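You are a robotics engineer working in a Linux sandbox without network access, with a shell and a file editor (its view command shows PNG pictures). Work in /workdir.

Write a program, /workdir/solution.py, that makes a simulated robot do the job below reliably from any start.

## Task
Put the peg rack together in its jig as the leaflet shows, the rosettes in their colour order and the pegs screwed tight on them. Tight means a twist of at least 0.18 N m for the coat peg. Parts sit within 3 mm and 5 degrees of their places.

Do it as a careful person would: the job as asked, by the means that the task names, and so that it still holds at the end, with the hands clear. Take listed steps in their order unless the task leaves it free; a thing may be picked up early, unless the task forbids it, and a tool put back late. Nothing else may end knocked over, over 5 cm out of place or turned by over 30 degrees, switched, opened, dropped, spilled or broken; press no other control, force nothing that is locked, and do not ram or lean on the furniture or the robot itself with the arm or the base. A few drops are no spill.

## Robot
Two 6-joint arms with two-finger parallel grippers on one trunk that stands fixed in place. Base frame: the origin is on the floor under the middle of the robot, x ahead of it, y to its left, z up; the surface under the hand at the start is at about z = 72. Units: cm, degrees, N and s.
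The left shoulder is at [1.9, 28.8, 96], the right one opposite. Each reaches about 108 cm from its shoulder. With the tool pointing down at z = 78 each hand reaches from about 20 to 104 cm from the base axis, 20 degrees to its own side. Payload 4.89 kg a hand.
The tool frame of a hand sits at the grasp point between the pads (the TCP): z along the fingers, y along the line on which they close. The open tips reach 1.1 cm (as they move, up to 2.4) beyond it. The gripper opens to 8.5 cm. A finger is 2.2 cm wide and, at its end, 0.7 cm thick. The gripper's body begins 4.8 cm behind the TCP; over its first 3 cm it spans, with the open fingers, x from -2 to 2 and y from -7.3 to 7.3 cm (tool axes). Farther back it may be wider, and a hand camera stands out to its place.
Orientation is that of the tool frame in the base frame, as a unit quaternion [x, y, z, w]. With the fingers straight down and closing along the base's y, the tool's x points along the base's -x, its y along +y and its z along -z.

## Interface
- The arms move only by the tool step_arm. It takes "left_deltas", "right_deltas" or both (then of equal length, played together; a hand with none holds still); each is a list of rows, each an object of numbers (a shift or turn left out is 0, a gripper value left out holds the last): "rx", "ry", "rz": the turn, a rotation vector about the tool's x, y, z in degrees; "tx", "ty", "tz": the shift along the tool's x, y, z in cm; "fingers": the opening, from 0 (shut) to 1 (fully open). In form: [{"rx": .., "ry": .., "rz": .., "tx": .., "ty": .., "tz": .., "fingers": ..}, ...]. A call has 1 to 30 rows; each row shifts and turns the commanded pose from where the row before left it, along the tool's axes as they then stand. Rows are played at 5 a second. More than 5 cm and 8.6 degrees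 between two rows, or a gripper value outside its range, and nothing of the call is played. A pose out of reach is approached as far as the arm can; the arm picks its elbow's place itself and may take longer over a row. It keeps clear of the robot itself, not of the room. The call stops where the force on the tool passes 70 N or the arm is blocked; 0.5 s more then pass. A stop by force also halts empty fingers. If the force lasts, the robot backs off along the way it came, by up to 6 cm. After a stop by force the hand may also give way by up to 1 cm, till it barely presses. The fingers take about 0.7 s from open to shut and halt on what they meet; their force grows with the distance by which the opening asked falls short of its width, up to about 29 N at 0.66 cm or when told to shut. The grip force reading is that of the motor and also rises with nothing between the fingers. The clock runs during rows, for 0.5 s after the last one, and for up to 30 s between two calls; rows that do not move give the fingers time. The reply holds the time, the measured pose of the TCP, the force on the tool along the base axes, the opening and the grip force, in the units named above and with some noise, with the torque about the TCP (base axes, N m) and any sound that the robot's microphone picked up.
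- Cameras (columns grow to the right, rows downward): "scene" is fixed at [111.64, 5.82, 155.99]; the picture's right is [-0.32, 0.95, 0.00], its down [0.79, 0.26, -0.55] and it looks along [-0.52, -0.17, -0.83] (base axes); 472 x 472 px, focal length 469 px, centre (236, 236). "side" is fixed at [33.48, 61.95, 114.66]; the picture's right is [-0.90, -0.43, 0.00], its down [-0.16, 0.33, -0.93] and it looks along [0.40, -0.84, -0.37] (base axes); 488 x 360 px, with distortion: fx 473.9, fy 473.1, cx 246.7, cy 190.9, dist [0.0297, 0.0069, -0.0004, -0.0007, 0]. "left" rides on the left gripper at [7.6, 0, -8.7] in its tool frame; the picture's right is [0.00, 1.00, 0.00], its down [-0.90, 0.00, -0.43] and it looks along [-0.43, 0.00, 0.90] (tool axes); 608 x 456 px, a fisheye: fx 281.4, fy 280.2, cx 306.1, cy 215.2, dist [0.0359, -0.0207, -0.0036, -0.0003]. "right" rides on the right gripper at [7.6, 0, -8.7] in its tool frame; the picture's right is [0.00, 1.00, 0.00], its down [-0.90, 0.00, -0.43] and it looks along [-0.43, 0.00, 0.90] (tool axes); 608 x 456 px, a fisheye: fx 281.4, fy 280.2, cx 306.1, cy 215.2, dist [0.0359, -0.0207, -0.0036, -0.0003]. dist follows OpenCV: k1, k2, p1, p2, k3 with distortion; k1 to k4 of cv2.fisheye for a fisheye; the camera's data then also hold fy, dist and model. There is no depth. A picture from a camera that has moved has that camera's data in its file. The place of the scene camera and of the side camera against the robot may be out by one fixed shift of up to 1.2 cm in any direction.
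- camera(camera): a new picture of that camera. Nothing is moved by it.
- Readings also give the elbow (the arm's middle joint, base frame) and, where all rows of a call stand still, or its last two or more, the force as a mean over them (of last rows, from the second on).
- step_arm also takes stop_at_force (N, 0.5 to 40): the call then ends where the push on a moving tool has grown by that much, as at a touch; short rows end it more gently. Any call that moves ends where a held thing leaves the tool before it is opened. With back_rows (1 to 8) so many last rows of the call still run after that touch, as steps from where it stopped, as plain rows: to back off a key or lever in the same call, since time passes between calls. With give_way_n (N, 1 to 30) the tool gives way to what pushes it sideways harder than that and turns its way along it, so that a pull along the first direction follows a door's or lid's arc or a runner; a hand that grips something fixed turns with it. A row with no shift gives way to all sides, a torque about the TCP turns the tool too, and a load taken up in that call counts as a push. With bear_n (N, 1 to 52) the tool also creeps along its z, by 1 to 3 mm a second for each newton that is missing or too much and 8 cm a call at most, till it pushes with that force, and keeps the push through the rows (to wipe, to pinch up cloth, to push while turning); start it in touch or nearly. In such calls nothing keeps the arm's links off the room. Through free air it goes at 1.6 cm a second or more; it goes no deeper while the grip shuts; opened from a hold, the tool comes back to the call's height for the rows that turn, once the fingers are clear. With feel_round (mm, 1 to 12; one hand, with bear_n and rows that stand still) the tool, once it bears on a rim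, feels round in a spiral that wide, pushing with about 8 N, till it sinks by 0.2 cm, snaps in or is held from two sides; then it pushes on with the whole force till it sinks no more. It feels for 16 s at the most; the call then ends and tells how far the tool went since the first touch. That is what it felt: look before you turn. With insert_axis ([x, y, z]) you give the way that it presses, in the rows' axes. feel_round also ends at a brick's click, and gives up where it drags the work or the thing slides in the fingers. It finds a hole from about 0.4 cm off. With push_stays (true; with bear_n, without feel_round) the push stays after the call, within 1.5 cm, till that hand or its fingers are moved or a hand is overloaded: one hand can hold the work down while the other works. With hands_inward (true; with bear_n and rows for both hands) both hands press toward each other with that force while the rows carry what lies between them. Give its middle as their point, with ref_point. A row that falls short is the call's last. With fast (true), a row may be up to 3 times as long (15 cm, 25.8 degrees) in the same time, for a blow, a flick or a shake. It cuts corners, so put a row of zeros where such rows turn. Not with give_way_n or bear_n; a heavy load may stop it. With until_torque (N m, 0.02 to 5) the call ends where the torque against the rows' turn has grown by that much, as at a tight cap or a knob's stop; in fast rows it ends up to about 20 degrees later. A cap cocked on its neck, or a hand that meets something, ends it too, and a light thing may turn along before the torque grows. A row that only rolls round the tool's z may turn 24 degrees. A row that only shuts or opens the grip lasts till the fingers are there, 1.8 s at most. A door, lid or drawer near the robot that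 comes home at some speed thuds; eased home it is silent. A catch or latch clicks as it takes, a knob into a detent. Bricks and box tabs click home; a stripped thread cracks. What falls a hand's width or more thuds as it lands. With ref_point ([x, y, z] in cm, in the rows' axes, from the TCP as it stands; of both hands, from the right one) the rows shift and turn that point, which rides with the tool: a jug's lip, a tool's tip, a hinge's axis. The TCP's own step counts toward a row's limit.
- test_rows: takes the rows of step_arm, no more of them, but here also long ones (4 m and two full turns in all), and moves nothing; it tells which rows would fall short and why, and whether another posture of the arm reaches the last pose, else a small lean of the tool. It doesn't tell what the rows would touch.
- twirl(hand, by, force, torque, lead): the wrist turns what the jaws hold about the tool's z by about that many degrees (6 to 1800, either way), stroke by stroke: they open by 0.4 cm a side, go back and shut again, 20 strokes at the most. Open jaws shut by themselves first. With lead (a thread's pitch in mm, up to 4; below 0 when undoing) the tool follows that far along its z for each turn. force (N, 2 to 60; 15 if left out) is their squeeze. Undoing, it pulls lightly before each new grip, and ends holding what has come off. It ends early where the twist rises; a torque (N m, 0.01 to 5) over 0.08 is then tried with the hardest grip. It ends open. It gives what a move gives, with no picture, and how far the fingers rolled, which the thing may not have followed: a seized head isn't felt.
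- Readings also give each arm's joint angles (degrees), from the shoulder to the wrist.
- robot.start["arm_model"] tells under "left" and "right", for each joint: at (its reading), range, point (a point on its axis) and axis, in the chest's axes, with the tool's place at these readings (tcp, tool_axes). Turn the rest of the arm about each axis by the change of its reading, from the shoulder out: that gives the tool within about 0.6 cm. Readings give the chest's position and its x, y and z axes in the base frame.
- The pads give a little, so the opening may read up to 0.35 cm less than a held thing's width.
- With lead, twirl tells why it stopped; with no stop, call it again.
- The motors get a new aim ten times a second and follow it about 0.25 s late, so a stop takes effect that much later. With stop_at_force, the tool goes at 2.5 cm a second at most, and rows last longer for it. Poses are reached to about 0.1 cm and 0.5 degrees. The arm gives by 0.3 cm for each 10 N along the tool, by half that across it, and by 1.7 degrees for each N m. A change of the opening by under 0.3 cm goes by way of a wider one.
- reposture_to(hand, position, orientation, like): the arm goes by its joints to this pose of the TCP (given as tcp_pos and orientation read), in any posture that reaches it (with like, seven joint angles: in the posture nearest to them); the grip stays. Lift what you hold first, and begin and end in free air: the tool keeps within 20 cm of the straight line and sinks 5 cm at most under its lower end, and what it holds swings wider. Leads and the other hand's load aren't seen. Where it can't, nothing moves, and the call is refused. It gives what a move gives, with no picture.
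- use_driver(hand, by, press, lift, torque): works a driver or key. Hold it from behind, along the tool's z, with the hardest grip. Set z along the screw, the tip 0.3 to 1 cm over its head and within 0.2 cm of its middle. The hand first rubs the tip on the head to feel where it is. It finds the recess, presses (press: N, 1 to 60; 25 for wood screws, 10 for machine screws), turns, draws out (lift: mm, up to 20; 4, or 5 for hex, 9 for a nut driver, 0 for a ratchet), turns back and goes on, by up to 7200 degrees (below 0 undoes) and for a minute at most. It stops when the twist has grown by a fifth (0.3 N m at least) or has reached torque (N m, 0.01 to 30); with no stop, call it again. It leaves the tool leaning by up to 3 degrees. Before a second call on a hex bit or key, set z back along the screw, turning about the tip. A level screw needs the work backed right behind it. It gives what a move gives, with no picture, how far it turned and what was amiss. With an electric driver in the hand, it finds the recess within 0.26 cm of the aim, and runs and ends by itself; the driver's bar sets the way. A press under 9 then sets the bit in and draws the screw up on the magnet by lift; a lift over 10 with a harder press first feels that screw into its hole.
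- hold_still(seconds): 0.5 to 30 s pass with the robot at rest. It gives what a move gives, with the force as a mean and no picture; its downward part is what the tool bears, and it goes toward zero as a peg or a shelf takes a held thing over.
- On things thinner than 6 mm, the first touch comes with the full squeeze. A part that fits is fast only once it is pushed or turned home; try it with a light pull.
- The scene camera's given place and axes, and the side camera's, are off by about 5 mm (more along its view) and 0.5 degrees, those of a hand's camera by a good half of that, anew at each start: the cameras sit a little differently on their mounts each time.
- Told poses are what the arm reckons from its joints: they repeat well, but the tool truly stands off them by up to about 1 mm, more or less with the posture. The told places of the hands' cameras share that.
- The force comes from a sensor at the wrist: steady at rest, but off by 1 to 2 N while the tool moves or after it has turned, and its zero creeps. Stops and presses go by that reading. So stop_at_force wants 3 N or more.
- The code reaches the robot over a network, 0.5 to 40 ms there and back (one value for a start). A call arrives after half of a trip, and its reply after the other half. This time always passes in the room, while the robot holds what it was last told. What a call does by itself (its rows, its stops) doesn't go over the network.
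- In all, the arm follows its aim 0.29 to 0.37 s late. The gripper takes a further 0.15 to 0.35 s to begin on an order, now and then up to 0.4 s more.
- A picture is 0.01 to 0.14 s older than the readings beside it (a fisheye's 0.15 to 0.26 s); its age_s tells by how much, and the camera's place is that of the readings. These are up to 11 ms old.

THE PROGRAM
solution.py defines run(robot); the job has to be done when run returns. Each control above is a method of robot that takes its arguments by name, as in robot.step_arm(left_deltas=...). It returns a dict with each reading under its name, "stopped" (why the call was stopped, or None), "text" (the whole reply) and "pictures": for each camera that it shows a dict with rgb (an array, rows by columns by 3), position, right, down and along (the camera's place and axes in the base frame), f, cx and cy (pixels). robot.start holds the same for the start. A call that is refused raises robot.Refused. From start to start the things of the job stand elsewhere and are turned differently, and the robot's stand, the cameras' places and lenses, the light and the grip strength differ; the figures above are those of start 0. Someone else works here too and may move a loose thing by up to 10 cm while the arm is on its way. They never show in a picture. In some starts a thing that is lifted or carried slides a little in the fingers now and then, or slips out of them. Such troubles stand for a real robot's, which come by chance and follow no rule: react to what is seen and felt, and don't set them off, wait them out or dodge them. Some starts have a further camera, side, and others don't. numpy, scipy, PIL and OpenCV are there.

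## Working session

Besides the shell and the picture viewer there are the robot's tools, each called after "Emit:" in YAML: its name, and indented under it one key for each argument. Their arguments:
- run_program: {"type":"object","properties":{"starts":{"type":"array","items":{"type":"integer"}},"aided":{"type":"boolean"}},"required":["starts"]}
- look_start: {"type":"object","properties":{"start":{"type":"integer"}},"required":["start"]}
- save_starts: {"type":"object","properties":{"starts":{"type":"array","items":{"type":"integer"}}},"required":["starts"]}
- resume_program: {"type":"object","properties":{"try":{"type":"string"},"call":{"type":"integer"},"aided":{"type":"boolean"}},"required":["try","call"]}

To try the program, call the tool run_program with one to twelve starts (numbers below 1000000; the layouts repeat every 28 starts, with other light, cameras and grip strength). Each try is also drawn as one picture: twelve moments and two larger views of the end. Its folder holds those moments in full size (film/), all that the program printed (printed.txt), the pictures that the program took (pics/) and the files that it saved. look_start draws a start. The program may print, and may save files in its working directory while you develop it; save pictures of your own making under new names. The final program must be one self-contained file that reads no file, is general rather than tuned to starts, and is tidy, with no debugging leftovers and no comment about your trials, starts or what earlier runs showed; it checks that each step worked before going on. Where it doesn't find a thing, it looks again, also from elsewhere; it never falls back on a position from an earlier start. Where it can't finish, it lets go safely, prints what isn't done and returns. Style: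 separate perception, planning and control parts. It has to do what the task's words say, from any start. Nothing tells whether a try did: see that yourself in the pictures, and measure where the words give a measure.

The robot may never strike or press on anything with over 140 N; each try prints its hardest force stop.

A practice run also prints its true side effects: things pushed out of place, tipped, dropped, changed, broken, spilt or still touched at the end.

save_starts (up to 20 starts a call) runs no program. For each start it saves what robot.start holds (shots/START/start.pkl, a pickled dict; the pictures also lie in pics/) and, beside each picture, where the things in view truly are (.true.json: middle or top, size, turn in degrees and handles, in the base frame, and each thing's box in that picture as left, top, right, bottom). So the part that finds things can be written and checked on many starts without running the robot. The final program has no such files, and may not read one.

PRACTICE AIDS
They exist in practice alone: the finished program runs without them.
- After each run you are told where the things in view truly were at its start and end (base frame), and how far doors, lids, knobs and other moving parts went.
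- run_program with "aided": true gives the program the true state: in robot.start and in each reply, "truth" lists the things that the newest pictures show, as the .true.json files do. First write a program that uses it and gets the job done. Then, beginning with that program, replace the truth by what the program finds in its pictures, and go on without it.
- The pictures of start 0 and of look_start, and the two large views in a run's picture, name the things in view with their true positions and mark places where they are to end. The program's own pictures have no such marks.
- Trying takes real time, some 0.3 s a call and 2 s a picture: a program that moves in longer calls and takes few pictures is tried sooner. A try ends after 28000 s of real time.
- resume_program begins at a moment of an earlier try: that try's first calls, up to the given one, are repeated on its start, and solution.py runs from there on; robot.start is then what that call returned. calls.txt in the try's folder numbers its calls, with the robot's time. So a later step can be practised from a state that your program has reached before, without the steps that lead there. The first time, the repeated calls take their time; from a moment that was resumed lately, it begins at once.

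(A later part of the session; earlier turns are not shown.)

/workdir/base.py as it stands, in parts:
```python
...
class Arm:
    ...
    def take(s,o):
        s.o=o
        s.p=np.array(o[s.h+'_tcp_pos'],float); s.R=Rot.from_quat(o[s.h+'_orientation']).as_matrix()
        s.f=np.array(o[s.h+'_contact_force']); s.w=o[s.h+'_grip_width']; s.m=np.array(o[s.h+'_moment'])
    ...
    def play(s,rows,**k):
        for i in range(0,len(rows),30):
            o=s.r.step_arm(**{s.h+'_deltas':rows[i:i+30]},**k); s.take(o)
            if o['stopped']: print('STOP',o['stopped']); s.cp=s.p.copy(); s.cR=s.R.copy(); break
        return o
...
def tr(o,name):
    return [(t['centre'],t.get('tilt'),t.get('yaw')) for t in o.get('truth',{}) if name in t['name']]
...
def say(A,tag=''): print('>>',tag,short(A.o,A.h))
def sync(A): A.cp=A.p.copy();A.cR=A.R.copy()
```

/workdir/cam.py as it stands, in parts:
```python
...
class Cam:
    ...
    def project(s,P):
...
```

View /workdir/tmp/a.png

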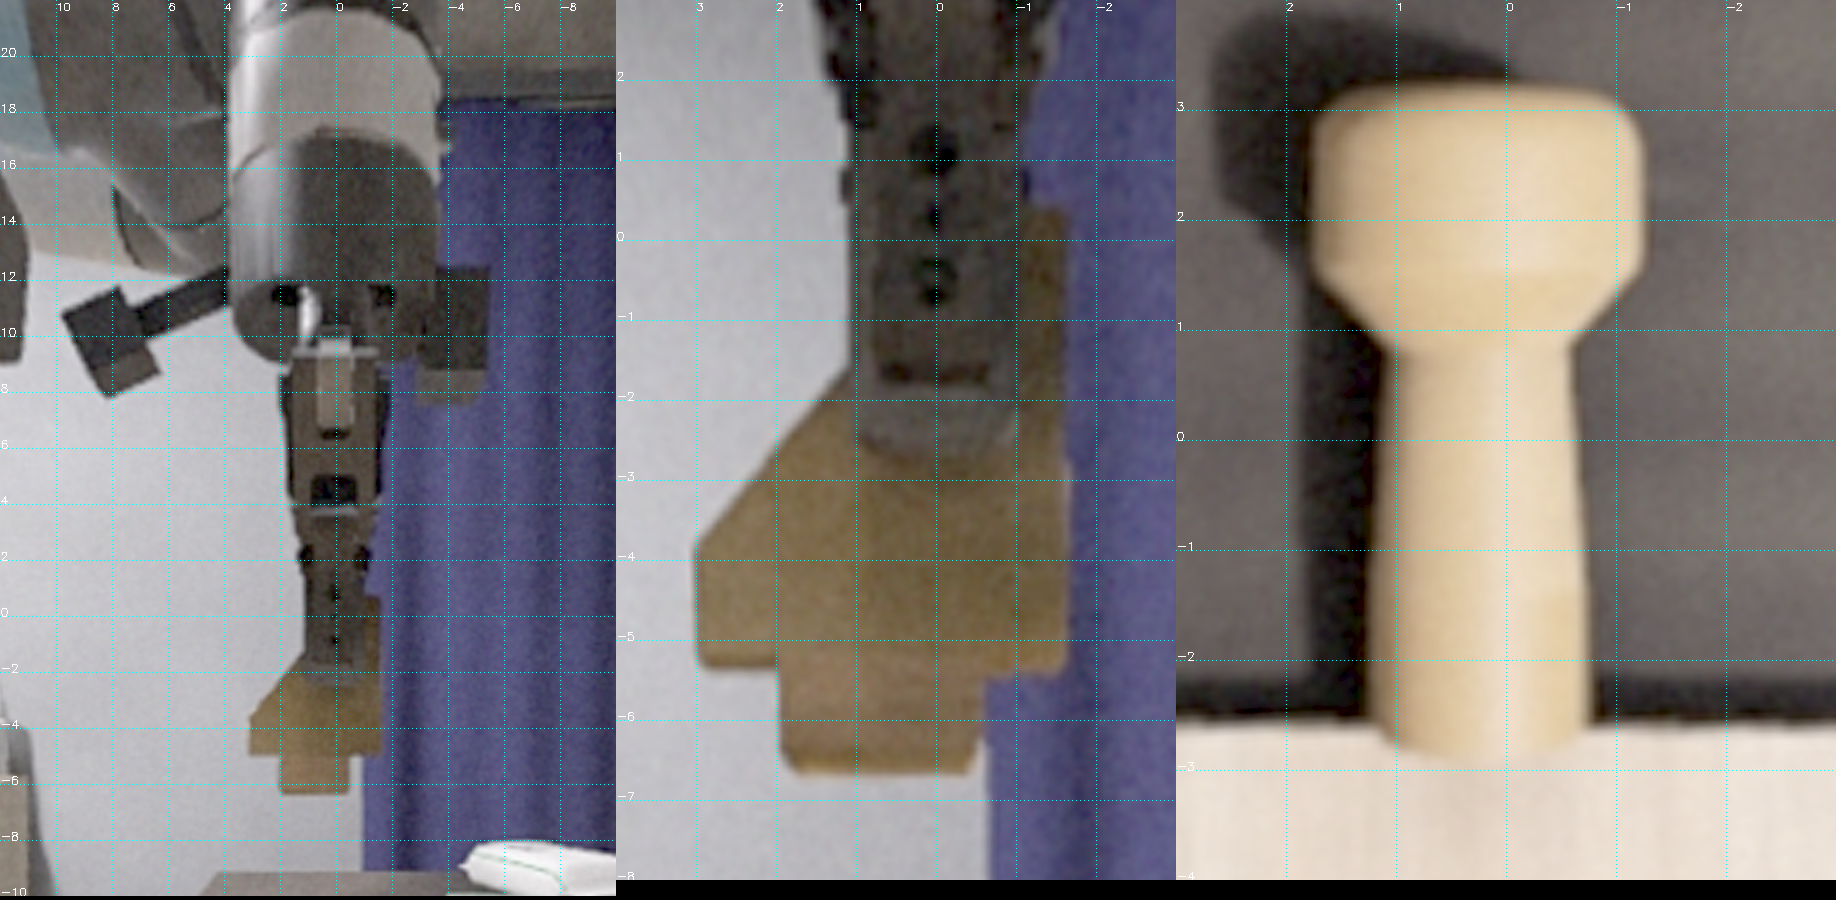

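View /workdir/tmp/b.png

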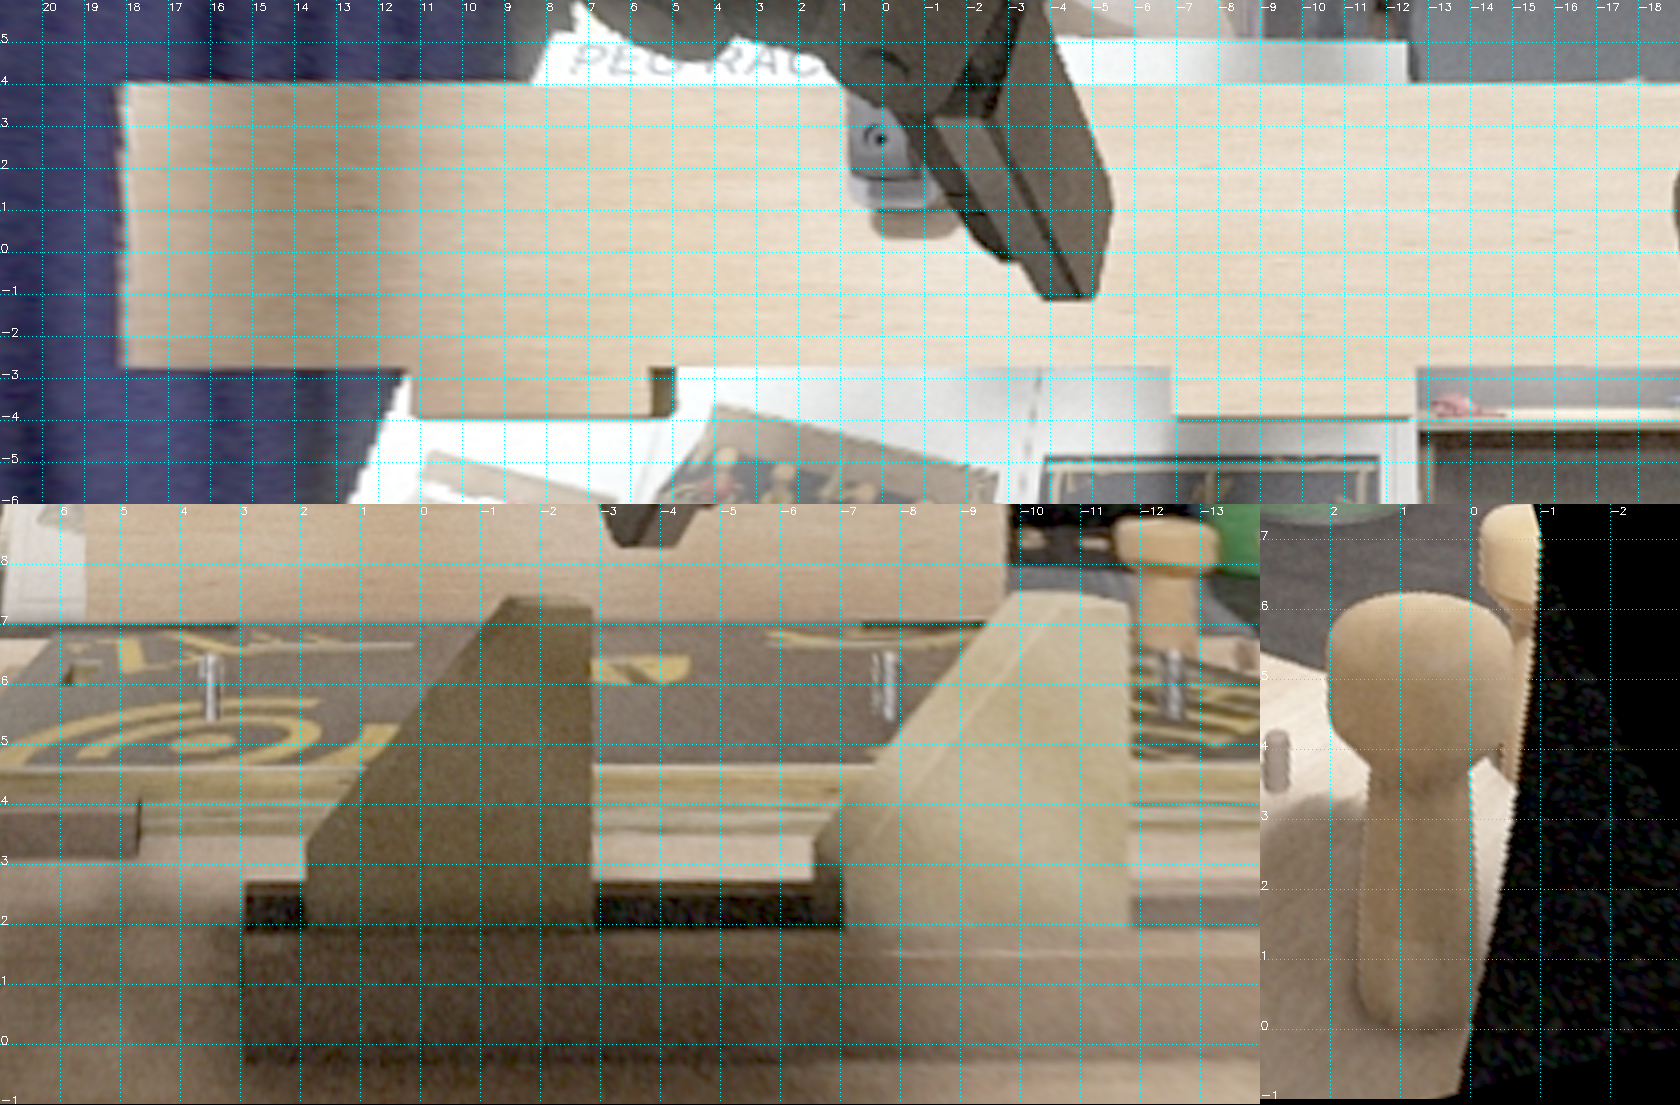

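```bash
cd /workdir && tail -22 runs/007_start0/calls.txt | tr '\n' ';'; cat base.py > solution.py; cat >> solution.py <<'E'
def run(robot):
    R=Arm(robot,'right')
    say(R)
    key="right joints allow a turn about the tool's z of"
    print(R.o.get(key),R.o['right_joint angles'])
    def pg(): 
        o=robot.camera(camera='right'); print([t for t in tr(o,'peg') if t[0][2]>77],tr(o,'blue'),tr(o,'back'))
    R.play([{'rz':20}]*6,until_torque=0.1);say(R,'turn');print(R.o.get(key),R.o['right_joint angles']);pg()
    tot=120
    for i in range(7):
        R.play([{'fingers':.45}]+[{'rz':-24,'tz':0.08/12}]*12+[{'fingers':0.}]);say(R,'back')
        j=R.o['right_joint angles'][-1]
        o=R.play([{'rz':24}]*12,until_torque=0.1);say(R,'turn');tot+=abs(R.o['right_joint angles'][-1]-j);print(tot);pg()
        if o['stopped']: break
    for i in range(12):
        o=R.play([{'rz':2}]*3+[{}]*2);print(R.o['right_joint angles'][-1],R.m,R.f,[l for l in o['text'].split('\n') if 'sound' in l or 'heard' in l])
        if i%3==2: pg()
E
```

```text
22 35.2 s camera;23 36.0 s step_arm;24 37.1 s step_arm;25 37.1 s camera;26 40.3 s step_arm;27 41.4 s step_arm;28 41.4 s camera;29 46.4 s step_arm;30 47.5 s step_arm;31 47.5 s camera;32 77.2 s twirl;33 78.2 s step_arm;34 78.3 s camera;35 109.0 s twirl;36 110.0 s step_arm;37 110.1 s camera;38 140.3 s twirl;39 141.4 s step_arm;40 141.4 s camera;41 172.6 s twirl;42 173.7 s step_arm;43 173.7 s camera;
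```

Emit:
resume_program:
  try: "007_start0"
  call: 27
  aided: true

```text
start 0: the program ran to its end; ended at 104 s after 33 calls; force stops 0; side effects: pr peg1 is still touched; picture: runs/008_start0/film.png
truly, at the start (base frame, cm): red rosette middle [74.5, 19.0, 74.3], turned -90.0 degrees; yellow rosette middle [62.5, 19.0, 74.3], turned -90.0 degrees; green rosette middle [80.5, 19.0, 74.3], turned -90.0 degrees; blue rosette middle [68.5, 19.0, 74.3], turned -90.0 degrees; shelf bracket middle [61.5, 1.0, 76.5], turned -90.0 degrees; shelf bracket middle [61.5, -8.0, 76.5], turned -90.0 degrees; shelf bracket middle [61.5, -17.0, 76.5], turned -90.0 degrees; rack shelf middle [83.3, -8.0, 77.1], turned -90.0 degrees; coat peg middle [61.7, -39.5, 75.7], turned 100.0 degrees; coat peg middle [74.9, -36.6, 75.7], turned -34.0 degrees; coat peg middle [56.7, -31.6, 74.8], turned 90.0 degrees; coat peg middle [82.1, -33.5, 75.7], turned -86.0 degrees; rack back middle [73.5, -8.0, 74.7], turned -90.0 degrees; rack jig middle [71.5, -8.0, 73.3], turned -90.0 degrees
truly, at the end (base frame, cm): red rosette middle [74.5, 19.0, 74.3], turned -90.0 degrees; yellow rosette middle [62.5, 19.0, 74.3], turned -90.0 degrees; green rosette middle [80.5, 19.0, 74.3], turned -90.0 degrees; blue rosette middle [70.7, -21.4, 75.1], turned -90.0 degrees; shelf bracket middle [61.5, 1.0, 76.5], turned -90.0 degrees; shelf bracket middle [61.5, -8.0, 76.5], turned -90.0 degrees; shelf bracket middle [61.5, -17.0, 76.5], turned -90.0 degrees; rack shelf middle [83.3, -8.0, 77.1], turned -90.0 degrees; coat peg middle [61.7, -39.5, 75.7], turned 100.0 degrees; coat peg middle [70.7, -21.5, 78.3], turned -58.0 degrees; coat peg middle [56.7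, -31.6, 74.8], turned 90.0 degrees; coat peg middle [82.1, -33.5, 75.7], turned -86.0 degrees; rack back middle [73.5, -8.0, 74.7], turned -90.0 degrees; rack jig middle [71.5, -8.0, 73.3], turned -90.0 degrees; rack leaflet middle [99.5, -3.4, 86.2], turned -89.0 degrees; polishing cloth middle [100.4, -38.9, 72.1], its own corners [[86.6, -43.0, 72.1], [87.0, -43.2, 72.3], [103.1, -25.3, 72.3], [103.0, -25.2, 72.1]], 52% lying open
lock: 68.8 | tcp_pos: [70.78, -21.55, 81.11] | orientation: [0.866, 0.5, -0.001, 0.002] | contact_force: [1.6, 6.8, -8.9] | moment: [-0.81, -0.13, -0.14] | grip_width: 2.75 | gripper_force: 28.6
984.2
[([70.7, -21.5, 78.4], 0, 62.0)] [([70.8, -21.5, 75.1], 0, -90.0)] [([73.5, -8.0, 74.7], 0, -90.0)]
>> back clock: 73.7 | tcp_pos: [70.77, -21.54, 81.08] | orientation: [0.995, -0.105, -0.001, 0.002] | contact_force: [0.4, 0.5, 0.8] | moment: [-0.09, 0.06, 0.02] | grip_width: 2.75 | gripper_force: 29.3
>> turn clock: 76.8 | tcp_pos: [70.74, -21.56, 81.0] | orientation: [0.867, 0.498, 0.0, 0.003] | contact_force: [1.8, 4.1, -9.6] | moment: [-0.7, -0.15, -0.12] | grip_width: 2.75 | gripper_force: 28.8
1272.5
[([70.7, -21.5, 78.3], 0, 133.0)] [([70.8, -21.5, 75.1], 0, -90.0)] [([73.5, -8.0, 74.7], 0, -90.0)]
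>> back clock: 81.5 | tcp_pos: [70.74, -21.56, 80.92] | orientation: [0.995, -0.105, 0.0, 0.002] | contact_force: [0.1, -0.8, -0.3] | moment: [0.01, 0.02, 0.03] | grip_width: 2.75 | gripper_force: 29.0
STOP stopped in row 10 (right hand): the torque grew by the amount asked; the commanded pose is now the measured one
>> turn clock: 83.8 | tcp_pos: [70.73, -21.57, 80.87] | orientation: [0.119, 0.993, 0.0, 0.0] | contact_force: [-1.6, 4.2, -4.5] | moment: [-0.4, -0.17, -0.25] | grip_width: 2.72 | gripper_force: 28.4 | stopped in row 10 (right hand): the torque grew by the amount asked; the commanded pose is now the measured one
1454.1
[([70.7, -21.5, 78.3], 0, -40.0)] [([70.7, -21.5, 75.1], 0, -90.0)] [([73.5, -8.0, 74.7], 0, -90.0)]
24.0 [-0.49 -0.18  0.06] [-0.1  4.5 -5.3] []
29.9 [-0.46 -0.15  0.12] [ 0.6  4.5 -5.6] []
35.7 [-0.59 -0.12  0.17] [ 0.8  4.4 -5.8] []
[([70.7, -21.5, 78.3], 0, -54.0)] [([70.7, -21.5, 75.1], 0, -90.0)] [([73.5, -8.0, 74.7], 0, -90.0)]
41.5 [-0.51 -0.14  0.09] [ 0.   4.9 -6.3] []
47.7 [-0.51 -0.18  0.08] [ 1.2  4.2 -6.7] []
53.6 [-0.57 -0.09  0.19] [-0.4  4.4 -6. ] []
[([70.7, -21.5, 78.3], 0, -55.0)] [([70.7, -21.5, 75.1], 0, -90.0)] [([73.5, -8.0, 74.7], 0, -90.0)]
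59.7 [-0.62 -0.13  0.12] [-2.5  3.8 -6.3] []
65.6 [-0.63 -0.13  0.02] [-1.6  2.6 -7.1] []
71.8 [-0.69 -0.01  0.14] [-1.6  2.3 -6.5] []
[([70.7, -21.5, 78.3], 0, -57.0)] [([70.7, -21.4, 75.1], 0, -90.0)] [([73.5, -8.0, 74.7], 0, -90.0)]
77.9 [-0.61 -0.29  0.03] [-2.9  4.  -7.1] []
83.8 [-0.67 -0.28  0.03] [-0.1  6.4 -7.5] []
89.5 [-0.66 -0.24  0.03] [-0.3  9.2 -7.9] []
[([70.7, -21.5, 78.3], 0, -58.0)] [([70.7, -21.4, 75.1], 0, -90.0)] [([73.5, -8.0, 74.7], 0, -90.0)]
```

```bash
cd /workdir; cat $(ls -d runs/*|tail -1)/printed.txt | cut -c1-330
```

```text
>>  clock: 41.4 | tcp_pos: [70.73, -21.54, 81.53] | orientation: [0.001, 1.0, 0.001, 0.0] | contact_force: [-0.3, -0.7, 0.0] | mean force: [-0.48, -0.63, -0.07] | moment: [0.1, -0.06, 0.01] | grip_width: 2.75 | gripper_force: 28.7
[160.0, -180.0] [6.1, 37.1, 0.0, 90.9, 128.1, 89.9, 6.2]
>> turn clock: 43.2 | tcp_pos: [70.72, -21.58, 81.5] | orientation: [0.866, 0.499, 0.0, 0.003] | contact_force: [0.4, 0.6, -4.9] | moment: [-0.29, -0.06, -0.04] | grip_width: 2.75 | gripper_force: 28.5
[40.0, -300.0] [6.2, 37.1, 0.0, 91.0, 128.2, 90.3, 126.3]
[([70.7, -21.5, 78.7], 0, -154.0)] [([70.8, -21.5, 75.1], 0, -90.0)] [([73.5, -8.0, 74.7], 0, -90.0)]
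>> back clock: 48.1 | tcp_pos: [70.79, -21.55, 81.43] | orientation: [0.995, -0.104, -0.001, 0.001] | contact_force: [-0.5, -3.8, 4.9] | moment: [0.37, 0.14, 0.1] | grip_width: 2.75 | gripper_force: 28.8
>> turn clock: 52.1 | tcp_pos: [70.77, -21.56, 81.34] | orientation: [0.866, 0.501, -0.002, 0.001] | contact_force: [0.9, 7.4, -9.2] | moment: [-0.79, -0.25, -0.2] | grip_width: 2.75 | gripper_force: 28.8
408.0
[([70.7, -21.5, 78.6], 0, -82.0)] [([70.8, -21.5, 75.1], 0, -90.0)] [([73.5, -8.0, 74.7], 0, -90.0)]
>> back clock: 57.6 | tcp_pos: [70.78, -21.57, 81.39] | orientation: [0.995, -0.105, -0.001, 0.001] | contact_force: [0.0, -0.8, 3.1] | moment: [0.03, 0.05, -0.04] | grip_width: 2.75 | gripper_force: 28.8
>> turn clock: 61.1 | tcp_pos: [70.76, -21.54, 81.33] | orientation: [0.867, 0.498, 0.001, 0.001] | contact_force: [0.5, 7.4, -6.2] | moment: [-0.83, -0.24, -0.13] | grip_width: 2.75 | gripper_force: 28.5
696.1
[([70.7, -21.5, 78.5], 0, -10.0)] [([70.8, -21.5, 75.1], 0, -90.0)] [([73.5, -8.0, 74.7], 0, -90.0)]
>> back clock: 65.8 | tcp_pos: [70.77, -21.58, 81.21] | orientation: [0.994, -0.105, -0.001, 0.001] | contact_force: [-0.7, -1.2, -0.1] | moment: [-0.02, -0.05, 0.03] | grip_width: 2.75 | gripper_force: 29.0
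>> turn clock: 68.8 | tcp_pos: [70.78, -21.55, 81.11] | orientation: [0.866, 0.5, -0.001, 0.002] | contact_force: [1.6, 6.8, -8.9] | moment: [-0.81, -0.13, -0.14] | grip_width: 2.75 | gripper_force: 28.6
984.2
[([70.7, -21.5, 78.4], 0, 62.0)] [([70.8, -21.5, 75.1], 0, -90.0)] [([73.5, -8.0, 74.7], 0, -90.0)]
>> back clock: 73.7 | tcp_pos: [70.77, -21.54, 81.08] | orientation: [0.995, -0.105, -0.001, 0.002] | contact_force: [0.4, 0.5, 0.8] | moment: [-0.09, 0.06, 0.02] | grip_width: 2.75 | gripper_force: 29.3
>> turn clock: 76.8 | tcp_pos: [70.74, -21.56, 81.0] | orientation: [0.867, 0.498, 0.0, 0.003] | contact_force: [1.8, 4.1, -9.6] | moment: [-0.7, -0.15, -0.12] | grip_width: 2.75 | gripper_force: 28.8
1272.5
[([70.7, -21.5, 78.3], 0, 133.0)] [([70.8, -21.5, 75.1], 0, -90.0)] [([73.5, -8.0, 74.7], 0, -90.0)]
>> back clock: 81.5 | tcp_pos: [70.74, -21.56, 80.92] | orientation: [0.995, -0.105, 0.0, 0.002] | contact_force: [0.1, -0.8, -0.3] | moment: [0.01, 0.02, 0.03] | grip_width: 2.75 | gripper_force: 29.0
STOP stopped in row 10 (right hand): the torque grew by the amount asked; the commanded pose is now the measured one
>> turn clock: 83.8 | tcp_pos: [70.73, -21.57, 80.87] | orientation: [0.119, 0.993, 0.0, 0.0] | contact_force: [-1.6, 4.2, -4.5] | moment: [-0.4, -0.17, -0.25] | grip_width: 2.72 | gripper_force: 28.4 | stopped in row 10 (right hand): the torque grew by the amount asked; the commanded pose is now the measured one
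1454.1
[([70.7, -21.5, 78.3], 0, -40.0)] [([70.7, -21.5, 75.1], 0, -90.0)] [([73.5, -8.0, 74.7], 0, -90.0)]
24.0 [-0.49 -0.18  0.06] [-0.1  4.5 -5.3] []
29.9 [-0.46 -0.15  0.12] [ 0.6  4.5 -5.6] []
35.7 [-0.59 -0.12  0.17] [ 0.8  4.4 -5.8] []
[([70.7, -21.5, 78.3], 0, -54.0)] [([70.7, -21.5, 75.1], 0, -90.0)] [([73.5, -8.0, 74.7], 0, -90.0)]
41.5 [-0.51 -0.14  0.09] [ 0.   4.9 -6.3] []
47.7 [-0.51 -0.18  0.08] [ 1.2  4.2 -6.7] []
53.6 [-0.57 -0.09  0.19] [-0.4  4.4 -6. ] []
[([70.7, -21.5, 78.3], 0, -55.0)] [([70.7, -21.5, 75.1], 0, -90.0)] [([73.5, -8.0, 74.7], 0, -90.0)]
59.7 [-0.62 -0.13  0.12] [-2.5  3.8 -6.3] []
65.6 [-0.63 -0.13  0.02] [-1.6  2.6 -7.1] []
71.8 [-0.69 -0.01  0.14] [-1.6  2.3 -6.5] []
[([70.7, -21.5, 78.3], 0, -57.0)] [([70.7, -21.4, 75.1], 0, -90.0)] [([73.5, -8.0, 74.7], 0, -90.0)]
77.9 [-0.61 -0.29  0.03] [-2.9  4.  -7.1] []
83.8 [-0.67 -0.28  0.03] [-0.1  6.4 -7.5] []
89.5 [-0.66 -0.24  0.03] [-0.3  9.2 -7.9] []
[([70.7, -21.5, 78.3], 0, -58.0)] [([70.7, -21.4, 75.1], 0, -90.0)] [([73.5, -8.0, 74.7], 0, -90.0)]
```

```bash
cd /workdir && sed -n '38,46p' runs/008_start0/calls.txt | tr '\n' ';'; cat base.py > solution.py; cat >> solution.py <<'E'
def run(robot):
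    R=Arm(robot,'right')
    def s(tag): print(tag,R.o['clock'],R.o['right_joint angles'][-1],R.p,R.w,'m',R.m,'f',R.f,[l for l in R.o['text'].split('\n') if not l.startswith(('left','right','chest','clock'))])
    def pg(): 
        o=robot.camera(camera='right'); print([t for t in tr(o,'peg') if t[0][2]>77])
    s('start')
    R.play([{'fingers':.5}]);s('open')
    for i in range(3):
        R.play([{'rz':24}]*4);s('free turn')
    for i in range(2):
        R.play([{}]*3);s('still')
    R.play([{'rz':-24}]*12);s('free back')
    R.play([{'rz':24}]*12,until_torque=.1);s('free turn ut')
    R.play([{}]*3);s('still')
    R.play([{'rz':-24}]*12);s('free back')
    R.play([{'fingers':0}]);s('shut')
    R.play([{'rz':20}]*8,until_torque=.1);s('turn');pg()
    R.play([{'fingers':.5}]);s('open')
    R.play([{'fingers':0}]);s('shut')
    for i in range(9):
        R.play([{'rz':1.5}]*2+[{}]);s('step')
    pg()
    R.play([{'fingers':.5}]);s('open')
    R.take(robot.twirl(hand='right',by=90,force=25,torque=0.24,lead=1.0));sync(R);s('twirl');pg()
    R.take(robot.twirl(hand='right',by=90,force=25,torque=0.3,lead=1.0));sync(R);s('twirl');pg()
    R.take(robot.twirl(hand='right',by=90,force=25,torque=0.6,lead=1.0));sync(R);s('twirl');pg()
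    R.play([{'fingers':0}]);s('shut')
    for i in range(9):
        R.play([{'rz':-1}]*2+[{}]);s('undo')
    pg()
E
```

```text
38 68.9 s camera;39 73.7 s step_arm;40 76.8 s step_arm;41 76.8 s camera;42 81.5 s step_arm;43 83.8 s step_arm;44 83.9 s camera;45 85.5 s step_arm;46 87.2 s step_arm;
```

Emit:
resume_program:
  try: "008_start0"
  call: 42
  aided: true

```text
start 0: the program ran to its end; ended at 167 s after 43 calls; force stops 0; side effects: pr peg1 is still touched; picture: runs/009_start0/film.png
truly, at the start (base frame, cm): red rosette middle [74.5, 19.0, 74.3], turned -90.0 degrees; yellow rosette middle [62.5, 19.0, 74.3], turned -90.0 degrees; green rosette middle [80.5, 19.0, 74.3], turned -90.0 degrees; blue rosette middle [68.5, 19.0, 74.3], turned -90.0 degrees; shelf bracket middle [61.5, 1.0, 76.5], turned -90.0 degrees; shelf bracket middle [61.5, -8.0, 76.5], turned -90.0 degrees; shelf bracket middle [61.5, -17.0, 76.5], turned -90.0 degrees; rack shelf middle [83.3, -8.0, 77.1], turned -90.0 degrees; coat peg middle [61.7, -39.5, 75.7], turned 100.0 degrees; coat peg middle [74.9, -36.6, 75.7], turned -34.0 degrees; coat peg middle [56.7, -31.6, 74.8], turned 90.0 degrees; coat peg middle [82.1, -33.5, 75.7], turned -86.0 degrees; rack back middle [73.5, -8.0, 74.7], turned -90.0 degrees; rack jig middle [71.5, -8.0, 73.3], turned -90.0 degrees
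truly, at the end (base frame, cm): red rosette middle [74.5, 19.0, 74.3], turned -90.0 degrees; yellow rosette middle [62.5, 19.0, 74.3], turned -90.0 degrees; green rosette middle [80.5, 19.0, 74.3], turned -90.0 degrees; blue rosette middle [70.7, -21.4, 75.1], turned -90.0 degrees; shelf bracket middle [61.5, 1.0, 76.5], turned -90.0 degrees; shelf bracket middle [61.5, -8.0, 76.5], turned -90.0 degrees; shelf bracket middle [61.5, -17.0, 76.5], turned -90.0 degrees; rack shelf middle [83.3, -8.0, 77.1], turned -90.0 degrees; coat peg middle [61.7, -39.5, 75.7], turned 100.0 degrees; coat peg middle [70.7, -21.5, 78.3], turned -51.0 degrees; coat peg middle [56.7, -31.6, 74.8], turned 90.0 degrees; coat peg middle [82.1, -33.5, 75.7], turned -86.0 degrees; rack back middle [73.5, -8.0, 74.7], turned -90.0 degrees; rack jig middle [71.5, -8.0, 73.3], turned -90.0 degrees; rack leaflet middle [99.5, -3.4, 86.2], turned -89.0 degrees; polishing cloth middle [100.4, -38.9, 72.1], its own corners [[86.6, -43.0, 72.1], [87.0, -43.2, 72.3], [103.1, -25.3, 72.3], [103.0, -25.2, 72.1]], 52% lying open
1.55  80.87] 2.75 m [-0.36 -0.01 -0.07] f [ 0.9  3.3 -4.2] []
step 108.1 1.1 [ 70.78 -21.55  80.87] 2.75 m [-0.44 -0.11  0.02] f [ 0.6  4.  -4.9] []
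step 109.4 3.9 [ 70.78 -21.55  80.87] 2.75 m [-0.44 -0.08  0.  ] f [ 0.6  3.8 -4. ] []
step 110.6 6.7 [ 70.78 -21.55  80.87] 2.75 m [-0.49 -0.1   0.  ] f [ 0.3  4.1 -5.3] []
step 111.9 9.9 [ 70.78 -21.55  80.87] 2.75 m [-0.42 -0.15  0.04] f [ 1.   1.3 -5.1] []
step 113.1 12.7 [ 70.78 -21.55  80.87] 2.75 m [-0.44 -0.1   0.12] f [ 1.3  1.6 -5.2] []
step 114.4 15.9 [ 70.77 -21.55  80.87] 2.75 m [-0.55 -0.19  0.07] f [ 0.7  2.  -5.8] []
step 115.6 18.7 [ 70.77 -21.55  80.87] 2.75 m [-0.48 -0.18  0.13] f [ 0.2  4.1 -5.3] []
step 116.9 21.6 [ 70.77 -21.55  80.87] 2.75 m [-0.47 -0.17  0.12] f [ 0.3  4.3 -5.7] []
step 118.1 24.9 [ 70.77 -21.55  80.86] 2.75 m [-0.53 -0.16  0.11] f [ 0.8  1.9 -5.7] []
[([70.7, -21.5, 78.3], 0, -48.0)]
open 119.4 25.0 [ 70.77 -21.55  80.86] 4.29 m [-0.52 -0.14 -0.09] f [ 0.3  4.8 -5.9] []
twirl 131.8 27.0 [ 70.78 -21.56  80.88] 4.08 m [-0.49 -0.14 -0.06] f [ 0.4  4.6 -6.2] ['fingers rolled: 1.0', 'strokes: 2', 'stopped: the twist at the wrist rose to the torque asked for']
[([70.7, -21.5, 78.3], 0, -49.0)]
twirl 144.7 31.0 [ 70.75 -21.55  80.9 ] 4.08 m [-0.55 -0.11 -0.08] f [ 0.7  5.  -6. ] ['fingers rolled: 0.0', 'strokes: 2', 'stopped: the twist at the wrist rose to the torque asked for']
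[([70.7, -21.5, 78.3], 0, -51.0)]
twirl 154.1 121.1 [ 70.68 -21.61  80.89] 4.08 m [-0.81 -0.22 -0.15] f [ 0.6  7.5 -8.9] ['fingers rolled: 90.0', 'strokes: 2']
[([70.7, -21.5, 78.3], 0, -56.0)]
shut 155.6 121.1 [ 70.67 -21.61  80.9 ] 2.75 m [-0.8  -0.22 -0.15] f [ 0.1  7.5 -8.2] []
undo 156.9 119.5 [ 70.66 -21.62  80.9 ] 2.75 m [-0.71 -0.18 -0.42] f [ 0.8  6.9 -9. ] []
undo 158.1 117.6 [ 70.67 -21.62  80.9 ] 2.75 m [-0.8  -0.25 -0.39] f [ 0.3  7.4 -8.8] []
undo 159.4 115.4 [ 70.67 -21.63  80.9 ] 2.75 m [-0.83 -0.23 -0.37] f [ 0.5  7.5 -9.1] []
undo 160.6 113.6 [ 70.67 -21.63  80.9 ] 2.75 m [-0.71 -0.18 -0.35] f [ 1.   6.8 -8.8] []
undo 161.9 111.3 [ 70.67 -21.64  80.89] 2.75 m [-0.74 -0.2  -0.33] f [ 0.8  6.9 -8.7] []
undo 163.1 109.4 [ 70.68 -21.66  80.89] 2.75 m [-0.68 -0.18 -0.33] f [ 1.   5.6 -8.9] []
undo 164.4 107.3 [ 70.73 -21.68  80.89] 2.75 m [-0.82 -0.19 -0.29] f [-1.2  5.9 -8.6] []
undo 165.6 105.5 [ 70.72 -21.7   80.89] 2.75 m [-0.73 -0.22 -0.37] f [-0.1  5.7 -8.4] []
undo 166.9 103.4 [ 70.73 -21.69  80.89] 2.75 m [-0.75 -0.23 -0.34] f [ 0.8  3.9 -8. ] []
[([70.7, -21.5, 78.3], 0, -51.0)]
```

```bash
cd /workdir; cat $(ls -d runs/*|tail -1)/printed.txt | cut -c1-330 | head -24
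```

```text
start 81.5 -161.8 [ 70.73 -21.55  80.92] 2.75 m [0.01 0.02 0.03] f [ 0.1 -0.8 -0.3] []
open 82.7 -161.8 [ 70.73 -21.55  80.92] 4.29 m [0.02 0.02 0.01] f [ 0.2 -0.3 -0.2] []
free turn 84.2 -65.7 [ 70.72 -21.54  80.91] 4.29 m [-0.06 -0.05 -0.06] f [ 0.   0.8 -2.1] []
free turn 85.6 30.2 [ 70.72 -21.55  80.91] 4.29 m [-0.4  -0.14 -0.1 ] f [ 0.5  3.8 -5.6] []
free turn 87.1 126.5 [ 70.72 -21.55  80.9 ] 4.29 m [-0.72 -0.24 -0.14] f [ 0.6  6.9 -9.3] []
still 88.3 126.2 [ 70.72 -21.54  80.91] 4.29 m [-0.7  -0.25 -0.15] f [ 0.7  6.6 -9. ] []
still 89.6 126.2 [ 70.72 -21.55  80.91] 4.29 m [-0.77 -0.23 -0.14] f [ 0.8  7.  -9.2] []
free back 92.7 -161.9 [ 70.74 -21.54  80.89] 4.29 m [0.1  0.05 0.02] f [ 0.4 -0.7 -0.5] []
free turn ut 95.9 126.1 [ 70.72 -21.53  80.89] 4.29 m [-0.8  -0.22 -0.18] f [ 0.8  7.2 -9.3] []
still 97.1 126.1 [ 70.72 -21.53  80.9 ] 4.29 m [-0.8  -0.27 -0.19] f [ 0.7  7.3 -9.2] []
free back 100.2 -161.9 [ 70.72 -21.53  80.89] 4.29 m [ 0.03 -0.09 -0.03] f [-0.5 -0.2  0.1] []
shut 101.5 -161.8 [ 70.72 -21.54  80.9 ] 2.75 m [-0.02 -0.04 -0.04] f [-0.3 -0.7  0.6] []
turn 104.1 -1.8 [ 70.78 -21.55  80.86] 2.75 m [-0.41 -0.02  0.02] f [ 1.2  3.5 -4.9] []
[([70.7, -21.5, 78.3], 0, -27.0)]
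open 105.4 -1.8 [ 70.78 -21.55  80.86] 4.29 m [-0.41 -0.07 -0.05] f [ 0.7  3.7 -4.9] []
shut 106.8 -1.8 [ 70.78 -21.55  80.87] 2.75 m [-0.36 -0.01 -0.07] f [ 0.9  3.3 -4.2] []
step 108.1 1.1 [ 70.78 -21.55  80.87] 2.75 m [-0.44 -0.11  0.02] f [ 0.6  4.  -4.9] []
step 109.4 3.9 [ 70.78 -21.55  80.87] 2.75 m [-0.44 -0.08  0.  ] f [ 0.6  3.8 -4. ] []
step 110.6 6.7 [ 70.78 -21.55  80.87] 2.75 m [-0.49 -0.1   0.  ] f [ 0.3  4.1 -5.3] []
step 111.9 9.9 [ 70.78 -21.55  80.87] 2.75 m [-0.42 -0.15  0.04] f [ 1.   1.3 -5.1] []
step 113.1 12.7 [ 70.78 -21.55  80.87] 2.75 m [-0.44 -0.1   0.12] f [ 1.3  1.6 -5.2] []
step 114.4 15.9 [ 70.77 -21.55  80.87] 2.75 m [-0.55 -0.19  0.07] f [ 0.7  2.  -5.8] []
step 115.6 18.7 [ 70.77 -21.55  80.87] 2.75 m [-0.48 -0.18  0.13] f [ 0.2  4.1 -5.3] []
step 116.9 21.6 [ 70.77 -21.55  80.87] 2.75 m [-0.47 -0.17  0.12] f [ 0.3  4.3 -5.7] []
```

```bash
cd /workdir
mkdir -p src && cat > src/a_model.py <<'E'
"""Assembles the peg rack: rosettes, pegs, brackets and shelf, in the leaflet's order.

The file has five parts: geometry, perception, planning, control and the job itself.
Lengths are in cm, angles in degrees, and a pose is a 4 x 4 matrix in the base frame.
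"""
import itertools
from dataclasses import dataclass, field
from functools import cached_property, lru_cache

import cv2
import numpy as np
from scipy.ndimage import map_coordinates
from scipy.spatial.transform import Rotation


class Trouble(Exception):
    """A step did not work out; the message says how."""


# ======================================================================================
# Geometry: poses, and the shapes of the kit, the jig and the hand
# ======================================================================================

X, Y, Z = np.eye(3)


def shift(x=0.0, y=0.0, z=0.0):
    pose = np.eye(4)
    pose[:3, 3] = x, y, z
    return pose


def turn(axis, degrees=1.0):
    pose = np.eye(4)
    pose[:3, :3] = cv2.Rodrigues(np.asarray(axis, float) * np.radians(degrees))[0]
    return pose


def inverse(pose):
    return np.linalg.inv(pose)


def apply(pose, points):
    return np.asarray(points, float) @ pose[:3, :3].T + pose[:3, 3]


def attitude(pose):
    """The pose's turn without its shift."""
    return shift(*-pose[:3, 3]) @ pose


def turn_vector(pose):
    return Rotation.from_matrix(pose[:3, :3]).as_rotvec(degrees=True)


def nudge(six):
    """The pose that a shift and a turn vector make."""
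    return shift(*six[:3]) @ turn(six[3:])


def unit(vectors):
    return vectors / (np.linalg.norm(vectors, axis=-1, keepdims=True) + 1e-12)


def distance(a, b):
    return float(np.linalg.norm(a[:3, 3] - b[:3, 3]))


def angle_between(a, b):
    return float(np.degrees(np.arctan2(np.linalg.norm(np.cross(a, b)), np.dot(a, b))))


def swing(a, b):
    """The turn vector of the shortest turn from direction a to direction b."""
    return unit(np.cross(a, b)) * angle_between(a, b)


def tilt_of(pose):
    return angle_between(pose[:3, 2], Z)


def wrapped(degrees):
    return (degrees + 180.0) % 360.0 - 180.0


# The rack's frame lies in the middle of the back's upper face: x toward the shelf, z up.
TABLE_GUESS = 72.0
TABLE_Z, PLATE_Z = -2.7, -1.8
BACK = (-6.0, 6.0, -20.0, 20.0)
PLATE = (-15.5, 11.5, -32.0, 32.0)
STUD_X, STUD_YS, STUD_TOP = -2.8, (13.5, 5.5, -5.5, -13.5), 1.8
BRACKET_X, BRACKET_YS = 1.25, (18.0, 0.0, -18.0)
SHELF_X, SHELF_TAB_YS = 4.2, (9.4, -9.4)
TAB_DEPTH = 1.4
SLOTS = ([(BRACKET_X - 1.3, BRACKET_X + 1.3, y - 0.47, y + 0.47) for y in BRACKET_YS]
         + [(SHELF_X - 0.47, SHELF_X + 0.47, y - 3.0, y + 3.0) for y in SHELF_TAB_YS])
DOWN = turn(Y, 180)
E
cat > t_cal.py <<'E'
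exec(open('src/a_model.py').read())
import pickle,time,sys
from cam import Cam,save,bright
def rim(rect,z,step=1.0):
    x0,x1,y0,y1=rect; P=[];N=[];T=[]
    for a,b,n in (((x0,y0),(x0,y1),-X),((x1,y0),(x1,y1),X),((x0,y0),(x1,y0),-Y),((x0,y1),(x1,y1),Y)):
        a=np.array([*a,z]);b=np.array([*b,z]);k=max(1,int(np.linalg.norm(b-a)/step))
        t=(np.arange(k)+.5)/k
        P+=list(a+t[:,None]*(b-a));N+=[n]*k;T+=[unit(b-a)]*k
    return np.array(P),np.array(N),np.array(T)
class V(Cam):
    def __init__(s,p,mode):
        super().__init__(p); s.told=np.eye(4); s.told[:3,:3]=s.R; s.told[:3,3]=s.pos
        if mode=='tcp':
            t=np.eye(4);t[:3,:3]=Rotation.from_quat(p['quat']).as_matrix();t[:3,3]=p['tcp']
            s.told=t@shift(7.62,0,-8.68)@turn(Y,-25.5)@turn(Z,90)
        f=cv2.GaussianBlur(s.rgb.astype(np.float32),(0,0),.7)
        s.lum=np.log(f@np.array([.4,.5,.1],np.float32)+20)
        l=np.log(cv2.GaussianBlur(f,(0,0),1.2)+10); s.warm=l[...,0]-l[...,2]
    def set(s,m): T=s.told@m; s.R=T[:3,:3]; s.pos=T[:3,3]
def samp(img,uv): return map_coordinates(img,[uv[...,1],uv[...,0]],order=1,mode='nearest')
def edges(v,img,B,P,N,T,rng):
    uv=v.project(apply(B,P)); t=unit(v.project(apply(B,P+.05*T))-uv); n=np.stack([t[:,1],-t[:,0]],1)
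    n*=np.sign(((v.project(apply(B,P+.05*N))-uv)*n).sum(1))[:,None]
    s=np.arange(-rng-1.5,rng+1.6,.5)
    pr=samp(img,uv[:,None,None]+s[None,:,None,None]*n[:,None,None]+np.arange(-2,3)[None,None,:,None]*t[:,None,None]).mean(2)
    g=pr[:,4:]-pr[:,:-4]; s=s[2:-2]
    k=np.argmax(g[:,1:-1]*np.exp(-.5*(s[1:-1]/rng)**2),1)+1; i=np.arange(len(k))
    a,b,c=g[i,k-1],g[i,k],g[i,k+1]
    off=s[k]+.5*np.clip(.5*(a-c)/np.minimum(a-2*b+c,-1e-6),-1,1)
    ok=(b>.08)&(uv[:,0]>5)&(uv[:,0]<603)&(uv[:,1]>5)&(uv[:,1]<450)&(np.hypot(uv[:,0]-306,uv[:,1]-215)<290)
    ok&=(uv[:,1]<245)|((abs(uv[:,0]-306)<65)&(uv[:,1]<350))
    return P[ok],(uv+off[:,None]*n)[ok],n[ok]
def calib(views,B,verbose=False):
    m=np.zeros(6);b=np.zeros(6)
    sig=np.array([.4,.4,.4,.6,.6,.6,3,3,.01,.1,.1,5,.5])
    x=np.zeros(13)
    PNT=rim(BACK,0,.6)
    for rng,ch in ((14,'warm'),(8,'warm'),(4,'lum'),(2.5,'lum'),(2,'lum')):
        obs=[]
        for v in views:
            v.set(nudge(x[:6])); img=getattr(v,ch)
            if ch=='warm':
                ref=np.median(samp(img,v.project(apply(B,rim((-9,8,-25,25),PLATE_Z)[0])))); img=np.minimum(img,ref)
            obs.append(edges(v,img,B@nudge(x[6:12]),*PNT,rng))
        def res(x):
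            r=[]
            for v,(P,uv,n) in zip(views,obs):
                v.set(nudge(x[:6])); r.append(((v.project(apply(B@nudge(x[6:12]),P))-uv)*n).sum(1)+x[12])
            return r
        for it in range(5):
            r=np.concatenate(res(x)); J=np.stack([(np.concatenate(res(x+d*1e-3))-r)/1e-3 for d in np.eye(13)],1)
            c=rng/5*(2 if it<2 else 1); w=1/(1+(r/c)**2)/c**2/10
            x=x-np.linalg.solve(J.T@(J*w[:,None])+np.diag(sig**-2),J.T@(w*r)+x/sig**2)
    return x,res(x),obs
if __name__=='__main__':
  np.set_printoptions(precision=2,suppress=True,linewidth=200)
  for s in (5,12,22,48,54,51):
    D=pickle.load(open(f'runs/006_start{s}/shots.pkl','rb'))
    for h in ('left','right'):
        for mode in ('cam','tcp'):
            views=[V(p,mode) for p in D['shots'] if p['hand']==h]
            x,r,obs=calib(views,shift(*D['c'][:2],74.7))
            print(s,h,mode,x[:6],x[6:],np.array([np.median(abs(a)) for a in r]))
E
python3 t_cal.py
```

```text
5 left cam [ 0.39 -0.05 -0.09 -0.34 -0.33 -0.1 ] [ 0.08 -0.05 -0.    0.02  0.02  0.15 -0.29] [0.44 0.26 0.3  0.29 0.69 0.18 0.22 0.28]
5 left tcp [ 0.42 -0.06 -0.06 -0.29 -0.39 -0.05] [ 0.04 -0.04  0.    0.01  0.03  0.16 -0.25] [0.44 0.32 0.54 0.36 0.69 0.19 0.31 0.32]
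5 right cam [-0.21 -0.02  0.24  0.42  0.6  -0.21] [ 0.25  0.05  0.   -0.04  0.03 -0.13  0.67] [0.75 0.56 0.54 0.26 0.56 0.33 1.08 0.44]
5 right tcp [-0.27 -0.03  0.25  0.46  0.73 -0.37] [ 0.1   0.05  0.   -0.03  0.03  0.07  0.6 ] [0.73 0.61 0.6  0.48 0.57 0.28 0.56 0.52]
12 left cam [-0.03 -0.1   0.1   0.24 -0.07 -0.27] [ 0.04 -0.01  0.   -0.   -0.    0.13 -0.29] [0.27 0.23 0.21 0.23 0.53 0.21 0.55 0.2 ]
12 left tcp [-0.03 -0.12  0.09  0.18 -0.08 -0.24] [ 0.05 -0.02  0.   -0.01 -0.    0.13 -0.23] [0.31 0.25 0.21 0.26 0.69 0.21 0.63 0.24]
12 right cam [ 0.03  0.12  0.37  0.1   0.25 -0.03] [ 0.06 -0.06  0.    0.01  0.03 -0.01 -0.45] [0.22 0.26 0.26 0.56 0.7  0.18 2.91 0.35]
12 right tcp [-0.    0.13  0.33  0.03  0.28  0.03] [ 0.1  -0.06  0.    0.02  0.03 -0.03 -0.39] [0.23 0.32 0.53 0.59 0.61 0.16 2.83 0.38]
22 left cam [ 0.21 -0.11  0.62 -0.18  0.27 -0.06] [ 0.05 -0.02  0.    0.02  0.    0.   -0.4 ] [0.32 0.36 0.21 0.23 0.25 0.22 0.72 0.25]
22 left tcp [ 0.25 -0.13  0.59 -0.18  0.14 -0.01] [-0.02 -0.07  0.    0.    0.   -0.09 -0.31] [0.27 0.35 0.17 0.22 0.21 0.27 0.5  0.34]
22 right cam [-0.19  0.16 -0.65  0.    0.12  0.09] [ 0.19 -0.19 -0.    0.07  0.01 -0.11 -0.21] [0.33 0.37 1.13 0.24 0.29 0.22 0.98 0.24]
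22 right tcp [-0.17  0.18 -0.54  0.1   0.13  0.22] [ 0.21 -0.18 -0.    0.06  0.02 -0.23 -0.3 ] [0.35 0.37 1.22 0.25 0.31 0.2  1.05 0.24]
48 left cam [ 0.08 -0.    0.36  0.03  0.05  0.13] [ 0.07  0.01  0.    0.    0.01 -0.   -0.3 ] [0.26 0.3  0.43 0.56 0.41 0.19 0.45 0.19]
48 left tcp [ 0.09 -0.03  0.31  0.03 -0.    0.1 ] [ 0.05 -0.03  0.    0.03  0.   -0.02 -0.19] [0.3  0.31 0.68 0.36 0.26 0.21 0.31 0.23]
48 right cam [-0.18  0.39  0.2  -0.03  0.59 -0.23] [ 0.08 -0.04  0.    0.    0.03  0.1   0.1 ] [0.68 0.52 0.92 0.62 0.96 0.22 2.33 0.37]
48 right tcp [-0.1   0.35 -0.   -0.26  0.22 -0.17] [ 0.17 -0.13 -0.   -0.    0.02 -0.1   0.13] [0.42 0.4  0.96 0.16 1.03 0.33 2.15 0.28]
54 left cam [ 0.01 -0.07 -0.24  0.07  0.03  0.33] [-0.09 -0.03 -0.    0.01  0.01 -0.18 -0.33] [0.51 0.42 0.34 0.31 0.62 0.25 0.26 0.35]
54 left tcp [-0.02 -0.07 -0.24  0.14  0.07  0.31] [-0.07 -0.02 -0.   -0.    0.02 -0.15 -0.36] [0.53 0.4  0.34 0.37 0.61 0.27 0.22 0.32]
54 right cam [ 0.1  -0.12  0.4   0.03  0.4  -0.17] [ 0.13 -0.03  0.   -0.01  0.02  0.13  0.65] [0.67 0.67 0.45 0.42 0.63 0.22 0.43 0.68]
54 right tcp [ 0.19 -0.07  0.28  0.08  0.16 -0.02] [ 0.21 -0.01  0.   -0.02  0.02 -0.08  0.71] [0.72 0.58 0.6  0.33 0.59 0.18 0.41 0.48]
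51 left cam [ 0.05  0.05 -0.24  0.01  0.33 -0.13] [ 0.02 -0.08 -0.   -0.03  0.01  0.12 -0.27] [0.34 0.42 0.7  0.39 0.33 0.16 1.01 0.21]
51 left tcp [ 0.02  0.1  -0.27  0.18  0.29  0.01] [ 0.04 -0.09 -0.   -0.03  0.01  0.06 -0.25] [0.35 0.5  0.67 0.34 0.3  0.17 0.87 0.23]
51 right cam [-0.03  0.05  0.27 -0.49  0.24 -0.19] [ 0.08 -0.2   0.    0.04  0.03  0.01 -0.33] [0.19 0.4  0.62 0.16 0.24 0.24 2.83 0.23]
51 right tcp [-0.02  0.02  0.23 -0.52  0.19 -0.1 ] [ 0.11 -0.13  0.    0.04  0.02  0.04 -0.23] [0.23 0.34 0.98 0.23 0.26 0.22 2.27 0.24]
```

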